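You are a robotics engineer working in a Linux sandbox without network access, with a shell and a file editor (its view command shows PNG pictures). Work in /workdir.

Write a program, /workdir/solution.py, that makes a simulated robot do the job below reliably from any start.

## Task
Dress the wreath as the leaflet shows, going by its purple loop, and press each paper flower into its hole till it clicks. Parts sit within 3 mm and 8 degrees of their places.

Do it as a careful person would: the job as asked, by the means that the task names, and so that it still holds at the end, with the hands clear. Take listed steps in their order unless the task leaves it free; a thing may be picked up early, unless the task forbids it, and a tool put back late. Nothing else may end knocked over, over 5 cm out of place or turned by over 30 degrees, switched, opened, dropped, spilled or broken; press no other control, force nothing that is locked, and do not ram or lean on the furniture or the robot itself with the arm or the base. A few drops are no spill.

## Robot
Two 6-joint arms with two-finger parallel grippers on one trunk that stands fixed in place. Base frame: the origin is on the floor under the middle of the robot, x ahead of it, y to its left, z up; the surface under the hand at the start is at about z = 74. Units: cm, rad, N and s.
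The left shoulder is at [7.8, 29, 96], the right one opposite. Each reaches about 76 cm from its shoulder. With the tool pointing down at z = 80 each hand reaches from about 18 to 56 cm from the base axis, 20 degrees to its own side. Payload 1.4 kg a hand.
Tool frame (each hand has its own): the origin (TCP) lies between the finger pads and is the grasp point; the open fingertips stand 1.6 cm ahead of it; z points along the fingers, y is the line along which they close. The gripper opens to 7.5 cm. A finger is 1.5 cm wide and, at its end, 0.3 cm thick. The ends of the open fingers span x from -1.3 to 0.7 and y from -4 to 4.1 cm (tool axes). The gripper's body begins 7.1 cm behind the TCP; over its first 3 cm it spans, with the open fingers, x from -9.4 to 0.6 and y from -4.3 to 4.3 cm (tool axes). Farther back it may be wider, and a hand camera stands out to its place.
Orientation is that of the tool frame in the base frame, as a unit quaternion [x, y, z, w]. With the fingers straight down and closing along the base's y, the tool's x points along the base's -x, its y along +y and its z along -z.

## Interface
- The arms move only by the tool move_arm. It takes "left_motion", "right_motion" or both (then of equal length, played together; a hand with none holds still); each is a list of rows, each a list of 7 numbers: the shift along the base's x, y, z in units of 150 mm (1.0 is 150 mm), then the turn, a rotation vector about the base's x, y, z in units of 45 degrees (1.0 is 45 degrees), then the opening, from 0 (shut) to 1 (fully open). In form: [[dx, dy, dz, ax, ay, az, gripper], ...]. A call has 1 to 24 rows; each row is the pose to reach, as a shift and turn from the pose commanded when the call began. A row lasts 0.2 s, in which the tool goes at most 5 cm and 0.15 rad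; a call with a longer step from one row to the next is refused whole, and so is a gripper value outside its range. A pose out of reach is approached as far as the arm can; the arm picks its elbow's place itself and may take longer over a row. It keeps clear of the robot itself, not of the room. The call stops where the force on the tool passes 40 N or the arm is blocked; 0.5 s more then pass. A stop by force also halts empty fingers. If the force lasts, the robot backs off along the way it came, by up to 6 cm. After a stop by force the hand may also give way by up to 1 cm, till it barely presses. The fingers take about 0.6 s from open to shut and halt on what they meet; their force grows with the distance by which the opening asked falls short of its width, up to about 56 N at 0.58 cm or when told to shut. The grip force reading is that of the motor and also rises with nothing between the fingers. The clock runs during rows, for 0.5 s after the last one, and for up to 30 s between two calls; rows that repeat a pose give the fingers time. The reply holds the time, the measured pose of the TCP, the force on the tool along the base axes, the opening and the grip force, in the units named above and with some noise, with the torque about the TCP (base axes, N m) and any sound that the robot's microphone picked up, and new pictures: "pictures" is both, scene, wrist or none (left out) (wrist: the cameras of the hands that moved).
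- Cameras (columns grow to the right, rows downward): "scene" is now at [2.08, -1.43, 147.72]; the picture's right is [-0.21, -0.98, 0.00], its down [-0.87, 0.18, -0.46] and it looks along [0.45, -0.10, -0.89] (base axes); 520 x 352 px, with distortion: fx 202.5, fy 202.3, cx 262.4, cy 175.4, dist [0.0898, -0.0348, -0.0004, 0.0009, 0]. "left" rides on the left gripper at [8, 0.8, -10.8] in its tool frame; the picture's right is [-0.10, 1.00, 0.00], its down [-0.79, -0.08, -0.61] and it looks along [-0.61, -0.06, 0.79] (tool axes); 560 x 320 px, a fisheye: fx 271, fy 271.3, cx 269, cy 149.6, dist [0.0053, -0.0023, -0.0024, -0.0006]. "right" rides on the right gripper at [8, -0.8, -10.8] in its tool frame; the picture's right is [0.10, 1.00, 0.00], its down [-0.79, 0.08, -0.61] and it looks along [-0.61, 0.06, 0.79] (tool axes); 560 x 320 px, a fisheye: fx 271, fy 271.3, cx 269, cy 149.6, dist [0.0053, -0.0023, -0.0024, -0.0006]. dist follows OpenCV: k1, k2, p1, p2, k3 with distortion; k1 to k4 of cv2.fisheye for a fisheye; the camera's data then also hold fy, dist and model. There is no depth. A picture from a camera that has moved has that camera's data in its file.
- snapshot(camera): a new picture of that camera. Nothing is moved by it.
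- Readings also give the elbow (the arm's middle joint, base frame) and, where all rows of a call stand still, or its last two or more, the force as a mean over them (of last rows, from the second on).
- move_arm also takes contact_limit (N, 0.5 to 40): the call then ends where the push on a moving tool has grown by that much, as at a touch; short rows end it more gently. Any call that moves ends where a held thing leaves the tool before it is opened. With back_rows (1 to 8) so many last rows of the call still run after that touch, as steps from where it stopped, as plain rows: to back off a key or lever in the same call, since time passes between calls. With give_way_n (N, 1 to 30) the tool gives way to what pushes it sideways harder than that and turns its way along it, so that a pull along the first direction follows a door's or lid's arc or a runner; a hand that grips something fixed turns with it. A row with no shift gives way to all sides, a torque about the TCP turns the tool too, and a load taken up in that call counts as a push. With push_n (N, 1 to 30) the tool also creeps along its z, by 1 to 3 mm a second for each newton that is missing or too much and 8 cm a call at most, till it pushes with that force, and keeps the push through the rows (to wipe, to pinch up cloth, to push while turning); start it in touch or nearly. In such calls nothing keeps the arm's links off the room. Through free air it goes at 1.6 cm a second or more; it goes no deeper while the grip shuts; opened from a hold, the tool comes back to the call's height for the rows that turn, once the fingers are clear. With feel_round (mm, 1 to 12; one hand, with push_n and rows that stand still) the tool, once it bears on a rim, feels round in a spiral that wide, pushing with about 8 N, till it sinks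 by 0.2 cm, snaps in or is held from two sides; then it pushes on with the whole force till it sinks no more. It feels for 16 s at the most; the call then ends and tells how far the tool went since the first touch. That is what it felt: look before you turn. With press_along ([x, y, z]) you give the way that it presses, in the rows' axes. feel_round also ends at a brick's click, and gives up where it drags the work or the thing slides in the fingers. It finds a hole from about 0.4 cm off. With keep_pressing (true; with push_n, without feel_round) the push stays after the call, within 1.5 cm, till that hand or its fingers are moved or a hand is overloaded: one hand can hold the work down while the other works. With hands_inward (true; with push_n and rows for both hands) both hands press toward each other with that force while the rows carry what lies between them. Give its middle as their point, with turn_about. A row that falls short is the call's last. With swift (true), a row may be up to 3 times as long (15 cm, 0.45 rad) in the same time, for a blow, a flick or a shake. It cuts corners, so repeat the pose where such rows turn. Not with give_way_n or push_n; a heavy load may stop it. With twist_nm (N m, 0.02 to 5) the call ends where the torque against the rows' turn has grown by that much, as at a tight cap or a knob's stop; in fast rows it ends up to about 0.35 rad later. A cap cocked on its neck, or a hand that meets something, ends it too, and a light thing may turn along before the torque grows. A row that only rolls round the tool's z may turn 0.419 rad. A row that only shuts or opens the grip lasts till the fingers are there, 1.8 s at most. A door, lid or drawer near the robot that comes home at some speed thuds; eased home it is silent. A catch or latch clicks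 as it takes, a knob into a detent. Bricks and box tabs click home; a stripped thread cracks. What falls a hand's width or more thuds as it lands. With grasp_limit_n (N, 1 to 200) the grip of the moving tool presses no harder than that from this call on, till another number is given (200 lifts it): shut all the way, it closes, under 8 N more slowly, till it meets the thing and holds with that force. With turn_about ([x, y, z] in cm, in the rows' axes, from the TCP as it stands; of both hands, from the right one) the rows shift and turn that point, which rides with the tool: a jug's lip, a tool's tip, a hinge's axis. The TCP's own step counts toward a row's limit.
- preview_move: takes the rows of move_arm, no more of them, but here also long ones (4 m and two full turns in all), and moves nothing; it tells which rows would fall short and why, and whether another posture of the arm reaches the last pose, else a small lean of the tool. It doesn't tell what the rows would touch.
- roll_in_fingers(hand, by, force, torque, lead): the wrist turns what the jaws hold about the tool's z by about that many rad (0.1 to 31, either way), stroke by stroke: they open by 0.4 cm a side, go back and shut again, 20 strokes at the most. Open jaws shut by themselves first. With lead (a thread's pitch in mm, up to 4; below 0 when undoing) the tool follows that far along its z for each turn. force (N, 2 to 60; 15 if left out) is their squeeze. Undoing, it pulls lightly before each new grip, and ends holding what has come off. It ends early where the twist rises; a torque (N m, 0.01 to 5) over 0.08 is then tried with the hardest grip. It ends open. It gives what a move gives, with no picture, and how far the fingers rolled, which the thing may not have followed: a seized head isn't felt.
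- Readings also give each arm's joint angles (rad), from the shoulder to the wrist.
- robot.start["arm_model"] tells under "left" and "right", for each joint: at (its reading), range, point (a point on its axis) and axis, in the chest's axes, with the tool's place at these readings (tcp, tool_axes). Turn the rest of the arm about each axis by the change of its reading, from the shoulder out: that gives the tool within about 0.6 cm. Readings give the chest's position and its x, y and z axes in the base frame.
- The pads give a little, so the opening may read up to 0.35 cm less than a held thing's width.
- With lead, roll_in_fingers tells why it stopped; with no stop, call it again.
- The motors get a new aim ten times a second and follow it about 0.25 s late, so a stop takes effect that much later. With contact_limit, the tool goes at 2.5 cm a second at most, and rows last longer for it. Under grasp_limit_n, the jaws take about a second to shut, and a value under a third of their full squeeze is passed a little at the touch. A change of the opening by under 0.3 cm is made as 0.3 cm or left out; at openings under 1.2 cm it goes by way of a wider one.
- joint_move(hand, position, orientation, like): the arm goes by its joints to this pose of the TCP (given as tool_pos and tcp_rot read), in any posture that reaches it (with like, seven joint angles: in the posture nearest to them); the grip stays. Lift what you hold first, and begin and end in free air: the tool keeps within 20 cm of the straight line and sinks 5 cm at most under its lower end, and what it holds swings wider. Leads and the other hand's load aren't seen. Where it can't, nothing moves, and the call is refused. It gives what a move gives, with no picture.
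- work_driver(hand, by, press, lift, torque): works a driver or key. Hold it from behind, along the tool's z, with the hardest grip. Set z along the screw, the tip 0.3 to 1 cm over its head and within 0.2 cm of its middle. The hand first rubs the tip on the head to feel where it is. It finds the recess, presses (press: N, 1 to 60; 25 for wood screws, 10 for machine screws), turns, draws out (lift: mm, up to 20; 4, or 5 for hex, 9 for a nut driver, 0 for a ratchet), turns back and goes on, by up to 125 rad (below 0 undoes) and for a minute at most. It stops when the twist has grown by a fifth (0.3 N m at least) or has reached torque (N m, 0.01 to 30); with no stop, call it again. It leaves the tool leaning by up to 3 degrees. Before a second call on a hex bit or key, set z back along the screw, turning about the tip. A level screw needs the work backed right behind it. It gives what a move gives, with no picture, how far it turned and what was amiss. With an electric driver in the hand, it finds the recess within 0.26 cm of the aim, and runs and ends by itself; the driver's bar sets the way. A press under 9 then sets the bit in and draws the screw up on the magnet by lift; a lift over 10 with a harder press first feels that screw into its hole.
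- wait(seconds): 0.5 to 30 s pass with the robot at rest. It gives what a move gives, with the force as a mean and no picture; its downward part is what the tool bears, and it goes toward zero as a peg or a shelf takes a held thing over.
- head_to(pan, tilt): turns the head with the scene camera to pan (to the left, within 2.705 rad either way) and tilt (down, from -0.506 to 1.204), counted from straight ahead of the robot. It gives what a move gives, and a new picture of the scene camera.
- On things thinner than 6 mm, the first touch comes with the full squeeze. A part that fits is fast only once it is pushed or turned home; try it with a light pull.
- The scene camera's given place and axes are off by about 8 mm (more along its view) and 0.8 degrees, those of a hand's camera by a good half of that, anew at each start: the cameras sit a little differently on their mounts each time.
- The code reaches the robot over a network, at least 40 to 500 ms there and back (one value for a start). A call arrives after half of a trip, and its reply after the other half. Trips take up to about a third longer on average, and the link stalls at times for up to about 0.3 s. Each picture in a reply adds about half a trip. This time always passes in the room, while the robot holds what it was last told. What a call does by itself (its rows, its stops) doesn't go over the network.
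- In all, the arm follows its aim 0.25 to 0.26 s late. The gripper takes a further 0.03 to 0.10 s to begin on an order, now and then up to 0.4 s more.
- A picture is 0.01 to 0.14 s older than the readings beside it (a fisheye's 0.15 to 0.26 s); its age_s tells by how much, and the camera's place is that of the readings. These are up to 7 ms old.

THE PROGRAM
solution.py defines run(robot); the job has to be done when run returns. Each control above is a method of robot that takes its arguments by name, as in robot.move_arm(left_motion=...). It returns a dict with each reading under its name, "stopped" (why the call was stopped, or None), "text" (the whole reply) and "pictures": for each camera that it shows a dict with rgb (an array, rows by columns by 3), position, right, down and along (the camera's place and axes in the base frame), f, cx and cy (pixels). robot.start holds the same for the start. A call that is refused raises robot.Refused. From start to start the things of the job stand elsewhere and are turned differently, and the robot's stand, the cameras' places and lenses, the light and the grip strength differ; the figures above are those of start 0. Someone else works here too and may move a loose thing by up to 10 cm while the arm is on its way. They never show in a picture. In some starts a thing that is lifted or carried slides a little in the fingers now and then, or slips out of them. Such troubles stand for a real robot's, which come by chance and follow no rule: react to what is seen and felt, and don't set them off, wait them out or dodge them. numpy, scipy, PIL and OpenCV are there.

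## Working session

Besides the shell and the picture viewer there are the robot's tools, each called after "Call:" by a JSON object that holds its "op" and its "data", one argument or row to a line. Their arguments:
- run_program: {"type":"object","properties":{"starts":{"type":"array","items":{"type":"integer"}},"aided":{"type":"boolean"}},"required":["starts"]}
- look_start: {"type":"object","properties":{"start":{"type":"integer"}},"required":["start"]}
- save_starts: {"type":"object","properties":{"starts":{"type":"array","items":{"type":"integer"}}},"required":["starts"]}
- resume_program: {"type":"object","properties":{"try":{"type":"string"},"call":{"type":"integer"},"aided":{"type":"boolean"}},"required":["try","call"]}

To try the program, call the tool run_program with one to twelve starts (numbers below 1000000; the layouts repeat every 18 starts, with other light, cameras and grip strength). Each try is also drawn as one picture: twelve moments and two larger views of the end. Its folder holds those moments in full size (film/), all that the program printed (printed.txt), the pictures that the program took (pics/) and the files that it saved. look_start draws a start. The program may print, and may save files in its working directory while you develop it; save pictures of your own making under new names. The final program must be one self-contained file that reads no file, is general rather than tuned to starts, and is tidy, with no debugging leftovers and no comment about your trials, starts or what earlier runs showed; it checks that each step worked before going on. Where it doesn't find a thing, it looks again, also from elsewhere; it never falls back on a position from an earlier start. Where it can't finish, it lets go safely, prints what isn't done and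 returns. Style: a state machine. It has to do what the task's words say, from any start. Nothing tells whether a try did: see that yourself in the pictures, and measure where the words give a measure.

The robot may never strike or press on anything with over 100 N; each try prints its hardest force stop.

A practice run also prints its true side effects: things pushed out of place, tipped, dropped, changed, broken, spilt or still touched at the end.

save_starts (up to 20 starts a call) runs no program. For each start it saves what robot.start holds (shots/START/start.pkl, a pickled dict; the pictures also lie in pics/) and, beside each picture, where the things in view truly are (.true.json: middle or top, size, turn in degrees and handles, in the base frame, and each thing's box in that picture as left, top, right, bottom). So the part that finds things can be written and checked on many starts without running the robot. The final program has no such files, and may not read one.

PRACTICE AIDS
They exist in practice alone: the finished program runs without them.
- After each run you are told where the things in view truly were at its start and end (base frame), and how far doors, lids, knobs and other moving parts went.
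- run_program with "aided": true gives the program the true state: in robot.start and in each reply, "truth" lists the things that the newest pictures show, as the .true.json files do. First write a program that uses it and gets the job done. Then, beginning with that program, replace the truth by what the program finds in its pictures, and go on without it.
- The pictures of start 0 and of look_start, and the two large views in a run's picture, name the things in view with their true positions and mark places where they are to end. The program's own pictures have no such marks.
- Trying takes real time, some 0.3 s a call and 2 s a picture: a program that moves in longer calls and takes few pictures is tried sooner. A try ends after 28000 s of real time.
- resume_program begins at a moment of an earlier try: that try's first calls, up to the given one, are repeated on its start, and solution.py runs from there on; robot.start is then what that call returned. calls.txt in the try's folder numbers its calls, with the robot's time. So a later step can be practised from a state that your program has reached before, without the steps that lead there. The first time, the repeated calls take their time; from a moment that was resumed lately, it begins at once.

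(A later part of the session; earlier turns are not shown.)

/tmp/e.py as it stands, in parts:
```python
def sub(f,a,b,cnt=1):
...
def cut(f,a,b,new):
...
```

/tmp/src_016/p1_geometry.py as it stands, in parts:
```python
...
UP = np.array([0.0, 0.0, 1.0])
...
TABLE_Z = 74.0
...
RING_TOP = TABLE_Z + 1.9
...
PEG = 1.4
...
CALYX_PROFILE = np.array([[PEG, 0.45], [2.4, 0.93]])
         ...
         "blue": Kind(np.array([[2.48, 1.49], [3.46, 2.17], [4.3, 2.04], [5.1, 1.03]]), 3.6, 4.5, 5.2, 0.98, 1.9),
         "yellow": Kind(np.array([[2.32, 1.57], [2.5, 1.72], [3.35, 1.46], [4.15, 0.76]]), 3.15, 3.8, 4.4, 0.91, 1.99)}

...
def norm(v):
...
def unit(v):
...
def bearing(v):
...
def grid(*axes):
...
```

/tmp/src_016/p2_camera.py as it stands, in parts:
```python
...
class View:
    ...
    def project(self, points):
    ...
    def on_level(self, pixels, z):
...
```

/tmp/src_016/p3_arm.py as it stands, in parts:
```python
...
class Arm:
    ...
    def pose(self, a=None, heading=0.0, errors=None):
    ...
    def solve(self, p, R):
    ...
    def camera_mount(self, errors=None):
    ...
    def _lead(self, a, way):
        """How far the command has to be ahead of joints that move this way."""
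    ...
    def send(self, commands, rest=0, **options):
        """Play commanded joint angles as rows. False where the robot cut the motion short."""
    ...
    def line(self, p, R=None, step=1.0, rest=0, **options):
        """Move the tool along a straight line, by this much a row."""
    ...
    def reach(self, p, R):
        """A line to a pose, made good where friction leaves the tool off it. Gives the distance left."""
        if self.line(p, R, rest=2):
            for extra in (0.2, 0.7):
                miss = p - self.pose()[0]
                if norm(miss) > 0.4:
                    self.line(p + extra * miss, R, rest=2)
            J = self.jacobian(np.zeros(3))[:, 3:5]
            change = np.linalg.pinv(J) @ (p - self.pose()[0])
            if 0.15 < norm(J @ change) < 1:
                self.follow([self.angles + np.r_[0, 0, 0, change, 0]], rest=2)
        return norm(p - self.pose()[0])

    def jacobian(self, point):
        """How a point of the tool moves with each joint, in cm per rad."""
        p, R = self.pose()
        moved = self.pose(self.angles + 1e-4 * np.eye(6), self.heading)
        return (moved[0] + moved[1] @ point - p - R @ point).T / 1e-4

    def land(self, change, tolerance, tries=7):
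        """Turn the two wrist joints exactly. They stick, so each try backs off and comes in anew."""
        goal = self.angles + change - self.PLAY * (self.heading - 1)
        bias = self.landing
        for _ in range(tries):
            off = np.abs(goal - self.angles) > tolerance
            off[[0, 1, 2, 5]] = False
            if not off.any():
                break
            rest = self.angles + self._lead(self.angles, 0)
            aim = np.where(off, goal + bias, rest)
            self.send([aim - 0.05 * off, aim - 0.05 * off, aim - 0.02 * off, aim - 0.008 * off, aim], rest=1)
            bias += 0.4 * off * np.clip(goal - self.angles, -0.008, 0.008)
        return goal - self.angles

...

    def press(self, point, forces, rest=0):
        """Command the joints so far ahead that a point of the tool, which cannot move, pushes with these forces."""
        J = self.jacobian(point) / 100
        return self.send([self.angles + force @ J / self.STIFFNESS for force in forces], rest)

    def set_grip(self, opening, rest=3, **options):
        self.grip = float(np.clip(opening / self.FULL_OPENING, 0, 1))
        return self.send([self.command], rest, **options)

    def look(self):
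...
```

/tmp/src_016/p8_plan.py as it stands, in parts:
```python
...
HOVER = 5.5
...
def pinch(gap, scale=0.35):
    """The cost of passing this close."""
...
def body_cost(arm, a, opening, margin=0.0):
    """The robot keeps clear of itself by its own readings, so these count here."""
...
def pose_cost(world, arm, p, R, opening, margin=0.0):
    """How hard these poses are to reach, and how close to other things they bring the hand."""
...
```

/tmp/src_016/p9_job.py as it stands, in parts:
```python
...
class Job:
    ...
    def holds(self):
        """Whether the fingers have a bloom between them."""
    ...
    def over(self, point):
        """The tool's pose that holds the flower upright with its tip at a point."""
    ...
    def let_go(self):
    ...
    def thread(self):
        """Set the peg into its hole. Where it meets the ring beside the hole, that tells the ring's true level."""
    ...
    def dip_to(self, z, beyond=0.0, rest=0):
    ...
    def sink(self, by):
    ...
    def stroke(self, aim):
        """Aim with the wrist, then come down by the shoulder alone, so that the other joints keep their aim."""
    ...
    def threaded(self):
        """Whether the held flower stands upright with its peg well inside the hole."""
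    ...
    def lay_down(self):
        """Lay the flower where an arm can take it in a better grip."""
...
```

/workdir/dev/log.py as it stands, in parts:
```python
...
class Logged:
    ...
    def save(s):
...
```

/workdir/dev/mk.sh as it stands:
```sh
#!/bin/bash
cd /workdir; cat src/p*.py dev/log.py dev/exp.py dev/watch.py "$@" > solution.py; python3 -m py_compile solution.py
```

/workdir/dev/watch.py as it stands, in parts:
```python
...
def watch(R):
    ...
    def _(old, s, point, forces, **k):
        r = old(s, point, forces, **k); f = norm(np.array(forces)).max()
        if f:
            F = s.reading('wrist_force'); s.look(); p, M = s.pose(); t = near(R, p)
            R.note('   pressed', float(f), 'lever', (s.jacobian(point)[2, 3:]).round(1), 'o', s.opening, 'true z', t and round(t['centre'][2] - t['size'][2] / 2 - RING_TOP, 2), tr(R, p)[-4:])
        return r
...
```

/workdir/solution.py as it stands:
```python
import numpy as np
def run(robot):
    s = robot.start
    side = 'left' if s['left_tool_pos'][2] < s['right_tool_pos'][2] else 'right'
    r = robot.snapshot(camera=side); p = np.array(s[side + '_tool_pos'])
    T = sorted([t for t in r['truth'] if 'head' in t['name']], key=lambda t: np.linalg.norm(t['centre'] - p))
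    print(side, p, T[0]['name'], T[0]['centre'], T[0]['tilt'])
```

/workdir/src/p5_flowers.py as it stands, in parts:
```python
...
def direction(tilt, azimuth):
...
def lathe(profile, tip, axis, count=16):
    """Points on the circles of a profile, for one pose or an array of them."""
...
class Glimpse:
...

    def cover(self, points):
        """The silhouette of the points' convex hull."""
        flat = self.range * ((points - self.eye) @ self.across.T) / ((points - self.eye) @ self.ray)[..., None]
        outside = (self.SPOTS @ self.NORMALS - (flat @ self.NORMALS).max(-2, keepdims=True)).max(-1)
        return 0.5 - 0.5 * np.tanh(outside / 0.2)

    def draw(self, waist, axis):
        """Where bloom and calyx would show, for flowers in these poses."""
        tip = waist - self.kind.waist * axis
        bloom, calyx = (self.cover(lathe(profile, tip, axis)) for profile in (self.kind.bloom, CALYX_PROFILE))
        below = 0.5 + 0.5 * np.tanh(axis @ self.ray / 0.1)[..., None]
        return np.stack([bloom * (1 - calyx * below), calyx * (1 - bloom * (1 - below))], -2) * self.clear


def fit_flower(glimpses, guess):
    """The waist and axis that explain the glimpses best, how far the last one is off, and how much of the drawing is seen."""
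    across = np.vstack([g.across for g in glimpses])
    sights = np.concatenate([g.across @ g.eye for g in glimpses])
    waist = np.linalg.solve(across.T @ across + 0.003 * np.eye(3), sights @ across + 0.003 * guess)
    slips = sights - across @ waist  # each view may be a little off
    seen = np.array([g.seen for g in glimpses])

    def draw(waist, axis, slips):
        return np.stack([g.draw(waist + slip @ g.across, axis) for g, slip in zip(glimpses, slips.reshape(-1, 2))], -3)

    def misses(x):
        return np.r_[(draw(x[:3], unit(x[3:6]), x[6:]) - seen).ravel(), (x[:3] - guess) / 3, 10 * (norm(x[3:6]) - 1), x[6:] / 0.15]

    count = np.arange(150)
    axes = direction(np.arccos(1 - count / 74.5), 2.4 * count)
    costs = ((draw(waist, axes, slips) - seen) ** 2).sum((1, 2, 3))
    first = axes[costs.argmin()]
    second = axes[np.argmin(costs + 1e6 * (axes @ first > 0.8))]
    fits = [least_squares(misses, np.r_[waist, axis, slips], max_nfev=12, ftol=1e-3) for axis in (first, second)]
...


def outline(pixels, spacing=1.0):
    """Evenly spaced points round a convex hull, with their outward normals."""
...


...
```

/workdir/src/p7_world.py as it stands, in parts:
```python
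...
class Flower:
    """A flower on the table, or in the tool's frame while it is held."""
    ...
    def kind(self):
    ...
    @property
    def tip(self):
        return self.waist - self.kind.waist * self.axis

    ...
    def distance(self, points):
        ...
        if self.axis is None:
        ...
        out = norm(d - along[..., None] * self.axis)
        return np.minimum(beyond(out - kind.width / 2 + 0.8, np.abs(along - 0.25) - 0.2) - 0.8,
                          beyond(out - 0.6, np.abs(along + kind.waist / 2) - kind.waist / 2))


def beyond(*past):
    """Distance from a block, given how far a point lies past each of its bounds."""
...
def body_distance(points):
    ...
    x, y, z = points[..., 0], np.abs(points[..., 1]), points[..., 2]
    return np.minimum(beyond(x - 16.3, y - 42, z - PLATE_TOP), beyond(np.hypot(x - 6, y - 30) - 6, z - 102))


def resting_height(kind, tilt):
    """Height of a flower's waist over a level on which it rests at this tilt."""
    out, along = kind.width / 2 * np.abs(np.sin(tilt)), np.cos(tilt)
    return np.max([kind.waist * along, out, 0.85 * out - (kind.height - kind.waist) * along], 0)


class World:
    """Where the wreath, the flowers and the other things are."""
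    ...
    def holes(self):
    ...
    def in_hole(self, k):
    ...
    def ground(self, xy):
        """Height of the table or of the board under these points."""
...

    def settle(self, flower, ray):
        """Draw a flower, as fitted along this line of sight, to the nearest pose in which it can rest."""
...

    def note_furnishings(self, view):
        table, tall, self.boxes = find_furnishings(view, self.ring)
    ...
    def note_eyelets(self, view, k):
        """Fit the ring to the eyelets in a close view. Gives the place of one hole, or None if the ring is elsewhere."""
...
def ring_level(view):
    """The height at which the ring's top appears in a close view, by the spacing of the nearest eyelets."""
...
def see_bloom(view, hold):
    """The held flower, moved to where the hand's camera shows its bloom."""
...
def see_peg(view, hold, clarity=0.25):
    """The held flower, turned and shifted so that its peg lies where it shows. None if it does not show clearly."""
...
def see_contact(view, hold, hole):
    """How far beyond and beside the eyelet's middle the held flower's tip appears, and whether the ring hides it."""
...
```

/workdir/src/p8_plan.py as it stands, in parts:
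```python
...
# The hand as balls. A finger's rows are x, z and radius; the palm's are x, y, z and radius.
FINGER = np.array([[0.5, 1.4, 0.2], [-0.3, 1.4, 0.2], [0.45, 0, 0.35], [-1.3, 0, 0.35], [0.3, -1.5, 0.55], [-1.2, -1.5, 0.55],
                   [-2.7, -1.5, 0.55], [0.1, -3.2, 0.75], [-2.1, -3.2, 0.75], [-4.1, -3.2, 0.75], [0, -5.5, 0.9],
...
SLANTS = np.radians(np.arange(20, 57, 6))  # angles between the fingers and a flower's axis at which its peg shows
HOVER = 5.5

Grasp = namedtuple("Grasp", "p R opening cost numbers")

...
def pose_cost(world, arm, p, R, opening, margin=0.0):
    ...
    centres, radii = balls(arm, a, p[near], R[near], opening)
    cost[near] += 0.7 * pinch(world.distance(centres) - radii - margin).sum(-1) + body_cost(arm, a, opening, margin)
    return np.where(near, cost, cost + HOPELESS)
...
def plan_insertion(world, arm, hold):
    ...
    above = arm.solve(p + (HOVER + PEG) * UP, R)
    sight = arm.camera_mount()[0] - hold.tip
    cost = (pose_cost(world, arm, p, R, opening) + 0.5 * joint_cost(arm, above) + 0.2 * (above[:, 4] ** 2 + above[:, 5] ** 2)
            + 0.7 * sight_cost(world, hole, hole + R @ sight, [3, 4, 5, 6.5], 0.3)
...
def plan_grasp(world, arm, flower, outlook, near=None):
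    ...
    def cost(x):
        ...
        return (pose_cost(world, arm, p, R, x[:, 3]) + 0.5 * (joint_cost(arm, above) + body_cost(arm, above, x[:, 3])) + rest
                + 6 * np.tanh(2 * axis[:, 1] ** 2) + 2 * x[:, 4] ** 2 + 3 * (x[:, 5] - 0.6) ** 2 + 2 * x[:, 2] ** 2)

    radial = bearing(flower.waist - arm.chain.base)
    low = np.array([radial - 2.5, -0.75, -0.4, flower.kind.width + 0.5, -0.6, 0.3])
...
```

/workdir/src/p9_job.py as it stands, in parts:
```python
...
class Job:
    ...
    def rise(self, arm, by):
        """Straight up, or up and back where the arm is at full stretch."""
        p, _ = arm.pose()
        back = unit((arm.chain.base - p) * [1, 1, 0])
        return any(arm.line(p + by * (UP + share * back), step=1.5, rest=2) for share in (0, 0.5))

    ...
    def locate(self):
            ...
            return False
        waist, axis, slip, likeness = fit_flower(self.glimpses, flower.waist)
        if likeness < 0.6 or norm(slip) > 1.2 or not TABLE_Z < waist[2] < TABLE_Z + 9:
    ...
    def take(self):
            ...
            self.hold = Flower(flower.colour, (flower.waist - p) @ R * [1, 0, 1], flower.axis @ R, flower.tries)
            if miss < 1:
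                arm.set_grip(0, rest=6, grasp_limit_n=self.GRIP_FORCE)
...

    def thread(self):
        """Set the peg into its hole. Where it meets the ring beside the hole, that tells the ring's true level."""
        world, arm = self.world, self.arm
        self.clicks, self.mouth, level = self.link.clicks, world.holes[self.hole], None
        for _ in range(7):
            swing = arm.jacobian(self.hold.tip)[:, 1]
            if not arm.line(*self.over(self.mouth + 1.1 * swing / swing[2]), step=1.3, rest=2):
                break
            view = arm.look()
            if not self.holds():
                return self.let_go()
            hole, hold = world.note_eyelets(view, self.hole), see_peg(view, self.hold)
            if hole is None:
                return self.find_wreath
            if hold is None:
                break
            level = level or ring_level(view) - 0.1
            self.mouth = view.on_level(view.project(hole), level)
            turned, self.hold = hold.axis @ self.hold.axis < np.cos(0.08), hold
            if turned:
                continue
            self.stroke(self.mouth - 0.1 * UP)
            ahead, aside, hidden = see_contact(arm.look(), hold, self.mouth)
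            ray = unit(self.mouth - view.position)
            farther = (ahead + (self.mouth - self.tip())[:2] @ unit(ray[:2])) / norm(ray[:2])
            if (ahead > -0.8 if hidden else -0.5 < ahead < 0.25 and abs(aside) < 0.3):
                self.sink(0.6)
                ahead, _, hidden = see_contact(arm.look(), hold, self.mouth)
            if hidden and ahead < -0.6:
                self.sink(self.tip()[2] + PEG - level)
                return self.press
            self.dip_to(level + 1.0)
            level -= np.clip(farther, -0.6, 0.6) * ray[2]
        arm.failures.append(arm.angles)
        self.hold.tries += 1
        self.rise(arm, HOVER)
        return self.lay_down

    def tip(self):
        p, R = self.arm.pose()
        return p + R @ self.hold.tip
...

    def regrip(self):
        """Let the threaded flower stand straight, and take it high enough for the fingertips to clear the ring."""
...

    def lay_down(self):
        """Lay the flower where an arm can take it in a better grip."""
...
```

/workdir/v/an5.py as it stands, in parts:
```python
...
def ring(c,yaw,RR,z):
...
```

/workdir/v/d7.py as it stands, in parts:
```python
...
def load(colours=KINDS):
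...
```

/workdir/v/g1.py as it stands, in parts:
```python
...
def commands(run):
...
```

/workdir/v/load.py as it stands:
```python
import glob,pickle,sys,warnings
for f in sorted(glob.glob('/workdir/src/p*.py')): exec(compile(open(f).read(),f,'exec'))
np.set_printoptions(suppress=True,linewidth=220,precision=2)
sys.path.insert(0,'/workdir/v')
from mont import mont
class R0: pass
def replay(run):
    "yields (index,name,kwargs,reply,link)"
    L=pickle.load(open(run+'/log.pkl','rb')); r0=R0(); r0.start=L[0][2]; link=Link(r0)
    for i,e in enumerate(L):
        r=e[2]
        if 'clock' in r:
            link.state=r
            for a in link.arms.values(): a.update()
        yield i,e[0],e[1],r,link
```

```bash
cd /workdir; cat > v/g7.py <<'E'
exec(open('/workdir/v/g1.py').read().split("def plot")[0]); exec(open('/workdir/v/rr.py').read())
D=[]
for name in sorted(n.split('/')[-1] for n in glob.glob('runs/016_start*')):
    F=pickle.load(open(f'runs/{name}/frozen.pkl','rb')); last={}
    for i,s,a,b,e,rows,rep in commands(name):
        st=[f[1] for f in F if f[0]<i][-1]
        if rep['stopped'] or 'out of reach' in rep['text'] or len(rows)<4 or np.abs(rows[-1]-rows[-2]).max()>1e-6 or st in('press','thread'): last.pop(s,0); continue
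        d=np.diff(rows,axis=0); way=np.zeros(6); sp=np.zeros(6)
        for j in range(6):
            m=d[np.abs(d[:,j])>2e-4,j]
            if len(m) and abs(e[j]-b[j])>.015 and np.sign(m[-1])==np.sign(e[j]-b[j]): way[j]=np.sign(m[-1]); sp[j]=np.abs(m[-3:]).max()
        res=rows[-1]-e-a._lead(e,way)
        for j in range(6):
            if way[j]: D.append((int(name[9:]),s=='left',j,way[j],res[j]*1000,sp[j]*1000,last[s][1][j]*1000 if s in last and last[s][0][j]==way[j] else np.nan,st=='take',a.chain.load(e)[1],e[2]))
        last[s]=way,res
D=np.array(D); np.save('v/g7.npy',D)
for j in range(5):
    for w in(1,-1):
        S=D[(D[:,2]==j)&(D[:,3]==w)]; ok=np.isfinite(S[:,6]); k=S[:,0]*2+S[:,1]; m=np.array([np.median(S[k==q,4]) for q in k])
        mad=lambda x:1.48*np.median(np.abs(x-np.median(x)))
        print(j,w,len(S),'med %.1f sd %.1f mad %.1f | per-arm median removed: sd %.1f mad %.1f | corr prev %.2f'%(np.median(S[:,4]),S[:,4].std(),mad(S[:,4]),(S[:,4]-m).std(),mad(S[:,4]-m),np.corrcoef(S[ok,4],S[ok,6])[0,1]),'by speed',[('%.0f±%.0f'%(x.mean(),x.std()) if len(x)>4 else '') for x in (S[(S[:,5]>lo)&(S[:,5]<=hi),4] for lo,hi in((0,10),(10,25),(25,50),(50,200)))], 'far %.0f±%.0f'%(S[S[:,9]<.8,4].mean(),S[S[:,9]<.8,4].std()))
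E
python3 v/g7.py
```

```text
0 1 304 med -1.0 sd 13.8 mad 4.1 | per-arm median removed: sd 13.6 mad 3.8 | corr prev 0.88 by speed ['2±14', '1±2', '1±13', '-2±16'] far -3±4
0 -1 274 med 0.2 sd 9.2 mad 3.1 | per-arm median removed: sd 9.0 mad 3.2 | corr prev 0.31 by speed ['-1±2', '-1±3', '0±3', '2±14'] far 3±4
1 1 402 med -0.3 sd 36.9 mad 3.8 | per-arm median removed: sd 36.1 mad 3.6 | corr prev 0.96 by speed ['-24±70', '-7±46', '-6±36', '-2±24'] far -0±7
1 -1 251 med -0.8 sd 22.7 mad 3.4 | per-arm median removed: sd 22.4 mad 2.9 | corr prev -0.08 by speed ['-11±49', '-3±32', '-0±3', '-2±3'] far 5±5
2 1 374 med -1.1 sd 9.6 mad 5.0 | per-arm median removed: sd 9.4 mad 4.4 | corr prev 0.61 by speed ['-4±5', '-3±7', '-1±11', '-1±12'] far -2±7
2 -1 360 med 2.8 sd 16.4 mad 7.1 | per-arm median removed: sd 16.1 mad 6.6 | corr prev 0.01 by speed ['3±7', '4±8', '2±13', '-1±29'] far 2±17
3 1 277 med -0.6 sd 44.0 mad 5.8 | per-arm median removed: sd 43.7 mad 5.0 | corr prev 0.25 by speed ['-4±7', '21±78', '4±32', '7±48'] far -0±11
3 -1 471 med 0.2 sd 43.7 mad 6.1 | per-arm median removed: sd 42.8 mad 5.9 | corr prev 0.34 by speed ['4±7', '7±46', '9±54', '-0±31'] far 2±13
4 1 253 med 2.7 sd 8.4 mad 4.9 | per-arm median removed: sd 8.0 mad 3.9 | corr prev 0.52 by speed ['-4±5', '1±14', '1±10', '4±4'] far 2±5
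4 -1 301 med -2.3 sd 7.4 mad 5.3 | per-arm median removed: sd 7.1 mad 3.9 | corr prev 0.79 by speed ['3±5', '-1±5', '-1±11', '-4±5'] far -2±5
```

```bash
cd /workdir; python3 - <<'E'
exec(open('/tmp/e.py').read())
sub('src/p1_geometry.py',"[4.15, 0.76]]), 3.15, 3.8","[4.15, 0.76]]), 2.7, 3.8")
f='src/p3_arm.py'
cut(f,"    def jacobian(self, point):","    def land(",'''    def jacobian(self, point, a=None):
        """How a point of the tool moves with each joint, in cm per rad."""
        a = self.angles if a is None else a
        p, R = self.pose(a[..., None, :] + 1e-4 * np.eye(7, 6))
        moved = p + R @ point
        return np.swapaxes(moved[..., :6, :] - moved[..., 6:, :], -1, -2) / 1e-4

''')
cut(f,"    def press(self, point","    def set_grip(",'''    def pressing(self, a, point, force):
        """The command at which a point of the tool, which cannot move, pushes down with this force."""
        return a - force * self.jacobian(point, a)[..., 2, :] / 100 / self.STIFFNESS

    def press(self, point, forces, rest=0):
        return self.send([self.pressing(self.angles, point, force) for force in forces], rest)

''')
sub(f,"if self.line(p, R, rest=2):\n            for extra","if self.line(p, R, step=0.7, rest=2):\n            for extra")
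f='src/p5_flowers.py'
sub(f,'''    def cover(self, points):
        """The silhouette of the points' convex hull."""''','''    def cover(self, points, swell=0.0):
        """The silhouette of the points' convex hull, widened by the swell."""''')
sub(f,"np.tanh(outside / 0.2)","np.tanh((outside - swell) / 0.2)")
sub(f,"def draw(self, waist, axis):","def draw(self, waist, axis, swell=0.0):")
sub(f,"bloom, calyx = (self.cover(lathe(profile, tip, axis)) for profile in (self.kind.bloom, CALYX_PROFILE))","bloom, calyx = self.cover(lathe(self.kind.bloom, tip, axis), swell), self.cover(lathe(CALYX_PROFILE, tip, axis))")
cut(f,"def fit_flower(","def outline(",'''def fit_flower(glimpses, guess, oddness):
    """The waist and axis that explain the glimpses best, allowing for how odd a pose is.

    Also gives how far the last glimpse is off, and how much of the drawing shows in the worst one."""
    across = np.vstack([g.across for g in glimpses])
    sights = np.concatenate([g.across @ g.eye for g in glimpses])
    waist = np.linalg.solve(across.T @ across + 0.003 * np.eye(3), sights @ across + 0.003 * guess)
    slips = sights - across @ waist  # each view may be a little off
    seen = np.array([g.seen for g in glimpses])

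    def draw(waist, axis, swell, slips):
        return np.stack([g.draw(waist + slip @ g.across, axis, swell) for g, slip in zip(glimpses, slips.reshape(-1, 2))], -3)

    def misses(x):
        return np.r_[(draw(x[:3], unit(x[3:6]), x[6], x[7:]) - seen).ravel(),
                     (x[:3] - guess) / 3, 10 * (norm(x[3:6]) - 1), x[6] / 0.3, x[7:] / 0.1]

    count = np.arange(150)
    axes = direction(np.arccos(1 - count / 74.5), 2.4 * count)
    costs = ((draw(waist, axes, 0.0, slips) - seen) ** 2).sum((1, 2, 3))
    first = axes[costs.argmin()]
    second = axes[np.argmin(costs + 1e6 * (axes @ first > 0.8))]
    fits = [least_squares(misses, np.r_[waist, axis, 0, slips], max_nfev=12, ftol=1e-3) for axis in (first, second, UP)]
    x = min(fits, key=lambda fit: fit.cost + oddness(fit.x[:3], unit(fit.x[3:6]))).x
    drawn = draw(x[:3], unit(x[3:6]), x[6], x[7:])
    return x[:3], unit(x[3:6]), x[-2:] @ across[-2:], ((drawn * seen).sum((1, 2)) / (drawn ** 2).sum((1, 2))).min()


''')
f='src/p7_world.py'
sub(f,"""        return np.minimum(beyond(out - kind.width / 2 + 0.8, np.abs(along - 0.25) - 0.2) - 0.8,""","""        crown = kind.height - kind.waist - 1
        return np.minimum(beyond(out - kind.width / 2 + 0.8, np.maximum(-along, along - crown)) - 0.8,""")
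sub(f,"y - 42, z","y - 44.2, z")
cut(f,"    out, along = kind.width / 2","class World",'''    height, radius = np.vstack([[0, 0.1], kind.bloom + [0, 0.17], [kind.height, 0.7]]).T
    tilt = np.asarray(tilt)[..., None]
    return ((kind.waist - height) * np.cos(tilt) + radius * np.abs(np.sin(tilt))).max(-1)


''')
cut(f,"    def settle(self","    def note_furnishings",'''    def rests(self, kind, waist):
        """The tilts at which a flower can rest here, and the heights of its waist."""
        tilts = np.array([0, kind.lying, kind.sideways, np.pi])
        level = RING_TOP if norm((self.holes - waist)[:, :2]).min() < 1 else self.ground(waist[None, :2])[0]
        return tilts, level + resting_height(kind, tilts) - PEG * (tilts == 0) * (level > TABLE_Z)

    def oddness(self, kind, waist, axis):
        """How unlike any way of resting a flower's pose is."""
        tilts, heights = self.rests(kind, waist)
        return min(10, np.min(((np.arccos(axis[2]) - tilts) / 0.17) ** 2 + ((waist[2] - heights) / 0.35) ** 2))

    def settle(self, flower, ray):
        """Draw a flower, as fitted along this line of sight, to the nearest pose in which it can rest."""
        tilt = np.arccos(flower.axis[2])
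        rest, height = min(zip(*self.rests(flower.kind, flower.waist)), key=lambda rest: abs(rest[0] - tilt))
        if abs(rest - tilt) < 0.3:
            rise = height - flower.waist[2]
            flower.axis = direction(rest, bearing(flower.axis))
            flower.waist = flower.waist + ray * 0.6 * rise / ray[2] * (abs(rise) < 0.9)

''')
f='src/p8_plan.py'
cut(f,"FINGER = np.array(","PALM =",'''FINGER = np.array([[0.5, 1.4, 0.2], [-0.3, 1.4, 0.2], [0.45, 0.7, 0.28], [-0.8, 0.7, 0.28], [0.45, 0, 0.35], [-1.3, 0, 0.35],
                   [-2, -0.75, 0.45], [0.3, -1.5, 0.55], [-1.2, -1.5, 0.55], [-2.7, -1.5, 0.55], [-3.4, -2.35, 0.65],
                   [0.1, -3.2, 0.75], [-2.1, -3.2, 0.75], [-4.1, -3.2, 0.75], [-5.15, -4.35, 0.8], [0, -5.5, 0.9],
                   [-3, -5.5, 0.9], [-6.2, -5.5, 0.9]])
''')
sub(f,"cost[near] += 0.7 * pinch(","cost[near] += 0.6 * pinch(")
sub(f,"""    sight = arm.camera_mount()[0] - hold.tip
    cost = (pose_cost(world, arm, p, R, opening) + 0.5""","""    pressing = arm.pressing(arm.solve(p, R), hold.tip, PRESS_FORCES[1])
    sight = arm.camera_mount()[0] - hold.tip
    cost = (pose_cost(world, arm, p, R, opening) + body_cost(arm, pressing, opening) + 0.5""")
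sub(f,"HOVER = 5.5\n","HOVER = 5.5\nPRESS_FORCES = (21, 26, 31)\n")
sub(f,"+ 2 * x[:, 2] ** 2)\n","+ 2 * x[:, 2] ** 2\n                + 3 * pinch((x[:, 3] - flower.kind.width) / 2, 0.4))\n")
f='src/p9_job.py'
sub(f,'''        """Straight up, or up and back where the arm is at full stretch."""
        p, _ = arm.pose()
        back = unit((arm.chain.base - p) * [1, 1, 0])
        return any(arm.line(p + by * (UP + share * back), step=1.5, rest=2) for share in (0, 0.5))''','''        """Straight up, or else up and toward the middle of the arm's range."""
        p, _ = arm.pose()
        out = (p - arm.chain.base) * [1, 1, 0]
        aside = unit(out) * np.sign(40 - norm(out))
        return any(arm.line(p + by * (UP + share * aside), step=1.5, rest=2) for share in (0, 0.5))''')
sub(f,"fit_flower(self.glimpses, flower.waist)","fit_flower(self.glimpses, flower.waist, functools.partial(self.world.oddness, flower.kind))")
sub(f,"if miss < 1:","if miss < 0.7:")
cut(f,"    def thread(self):","    def tip(self):",'''    def thread(self):
        """Set the peg into its hole. Where it meets the ring beside the hole, that tells the ring's true level."""
        world, arm, planned = self.world, self.arm, self.hold
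        self.clicks, self.mouth, level = self.link.clicks, world.holes[self.hole], None
        for _ in range(7):
            swing = arm.jacobian(self.hold.tip)[:, 1]
            if not arm.line(*self.over(self.mouth + 1.1 * swing / swing[2]), step=1.3, rest=2):
                break
            view, before = arm.look(), self.hold
            if not self.holds():
                return self.let_go()
            hole, seen = world.note_eyelets(view, self.hole), see_peg(view, before)
            self.hold = seen or see_bloom(view, before)
            if hole is None:
                return self.find_wreath
            if self.hold.axis @ planned.axis < np.cos(0.3):
                return self.reconsider()
            level = level or ring_level(view) - 0.1
            self.mouth = view.on_level(view.project(hole), level)
            if seen is None or seen.axis @ before.axis < np.cos(0.08):
                continue
            self.stroke(self.mouth - 0.1 * UP)
            ahead, aside, hidden = see_contact(arm.look(), seen, self.mouth)
            ray = unit(self.mouth - view.position)
            farther = (ahead + (self.mouth - self.tip())[:2] @ unit(ray[:2])) / norm(ray[:2])
            for depth in (0.6, 1.2):
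                if not hidden and -1.1 < ahead < 0.35 and abs(aside) < 0.35:
                    self.sink(depth)
                    ahead, aside, hidden = see_contact(arm.look(), seen, self.mouth)
            if hidden:
                self.sink(self.tip()[2] + PEG - level)
                return self.press
            self.dip_to(level + 1.0)
            level -= np.clip(farther, -0.6, 0.6) * ray[2]
        arm.failures.append(arm.angles)
        self.hold.tries += 1
        self.rise(arm, HOVER)
        return self.lay_down

    def reconsider(self):
        self.hold.tries += 0.5
        self.rise(self.arm, HOVER)
        return self.carry

''')
cut(f,"    def regrip(self):","    def lay_down(self):",'''    def fingertip_height(self):
        """How far over the ring the fingertips will be when the flower is home."""
        corners = np.stack(grid([-0.5, 0.7], [-self.arm.opening / 2, self.arm.opening / 2], [1.6]), -1)
        return ((corners - self.hold.tip) @ self.hold.axis).min() - PEG

    def regrip(self):
        """Let the threaded flower stand straight, and take it high enough for the fingertips to clear the ring."""
        arm, hold = self.arm, self.hold
        p, R = arm.pose()
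        waist, rise = p + R @ hold.waist, min(0.8, 0.8 - self.fingertip_height())
        arm.set_grip(arm.opening + 1.1, rest=4)
        if rise > 0.2:
            arm.reach(p + rise * UP, R)
        arm.set_grip(0, rest=6, grasp_limit_n=self.GRIP_FORCE)
        p, R = arm.pose()
        self.hold = Flower(hold.colour, (waist - p) @ R, UP @ R, hold.tries)

    def press(self):
        """Press till it clicks, in a new grip if the first does not do it."""
        world, arm = self.world, self.arm
        for attempt in range(3):
            if self.link.clicks == self.clicks and not self.threaded():
                return self.reconsider()
            if attempt or self.fingertip_height() < 0.15:
                self.regrip()
            for force in PRESS_FORCES:
                if self.link.clicks == self.clicks and self.holds():
                    arm.press(self.hold.tip, [0.6 * force, 0.85 * force] + [force] * 4 + [0.5 * force, 6])
            arm.press(self.hold.tip, [0], rest=1)
            if self.link.clicks > self.clicks:
                world.seated.add(self.hole)
                return self.let_go()
        self.flower = world.in_hole(self.hole)
        self.flower.tries = self.hold.tries + 1
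        world.flowers.append(self.flower)
        return self.let_go()

''')
sub('dev/watch.py',"f = norm(np.array(forces)).max()","f = max(forces)")
E
grep -n "^def make" -B3 -A22 v/s5.py | head -50
```

```text
3-exec(open('/workdir/dev/exp.py').read())
4-PAT="yellow pink white red blue yellow white pink yellow red pink yellow white blue red".split()
5-SV=pickle.load(open('/workdir/v/survey.pkl','rb'))
6:def make(s):
7-    r=R0(); r.start=pickle.load(open(f'/workdir/shots/{s}/start.pkl','rb')); link=Link(r); w=World(); T=truth(s)
8-    w.ring=true_ring([t for t in T if 'leafy' in t['name']][0]); w.pattern=PAT
9-    w.boxes=[np.array([w.ring[0]+37,w.ring[1]-2,0,12,22,108])]
10-    return link,w,T
11-if __name__=='__main__':
12-  for s in (0,4,6,7,8,13):
13-    link,w,T=make(s); print(s,w.ring); t0=time.time()
14-    for case in ('empty','full'):
15-        for side,arm in link.arms.items():
16-            out=[]
17-            for k in range(15):
18-                w.seated=set(range(15))-{k} if case=='full' else set()
19-                w.free_holes=lambda c:[k]
20-                out.append(min(99,insertion_costs(w,arm,PAT[k]).min()))
21-            print(f'  {case:5} {side:5}',' '.join('%4.1f'%o for o in out))
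22-    print(time.time()-t0)
```

```bash
cd /workdir; ls; wc -l src/*.py; cat dev/mk.sh; cat dev/e10.py
```

```text
__pycache__
dev
pics
runs
shots
solution.py
src
start0
v
  201 src/p1_geometry.py
  125 src/p2_camera.py
  202 src/p3_arm.py
   91 src/p4_wreath.py
  123 src/p5_flowers.py
  162 src/p6_survey.py
  236 src/p7_world.py
  239 src/p8_plan.py
  415 src/p9_job.py
 1794 total
#!/bin/bash
cd /workdir; cat src/p*.py dev/log.py dev/exp.py dev/watch.py "$@" > solution.py; python3 -m py_compile solution.py
def run(robot):
    R = Logged(robot); watch(R); job = Job(R)
    drive(R, job, job.prepare, lambda j, n: n == 'survey' and j.link.state['clock'] > 600)
```

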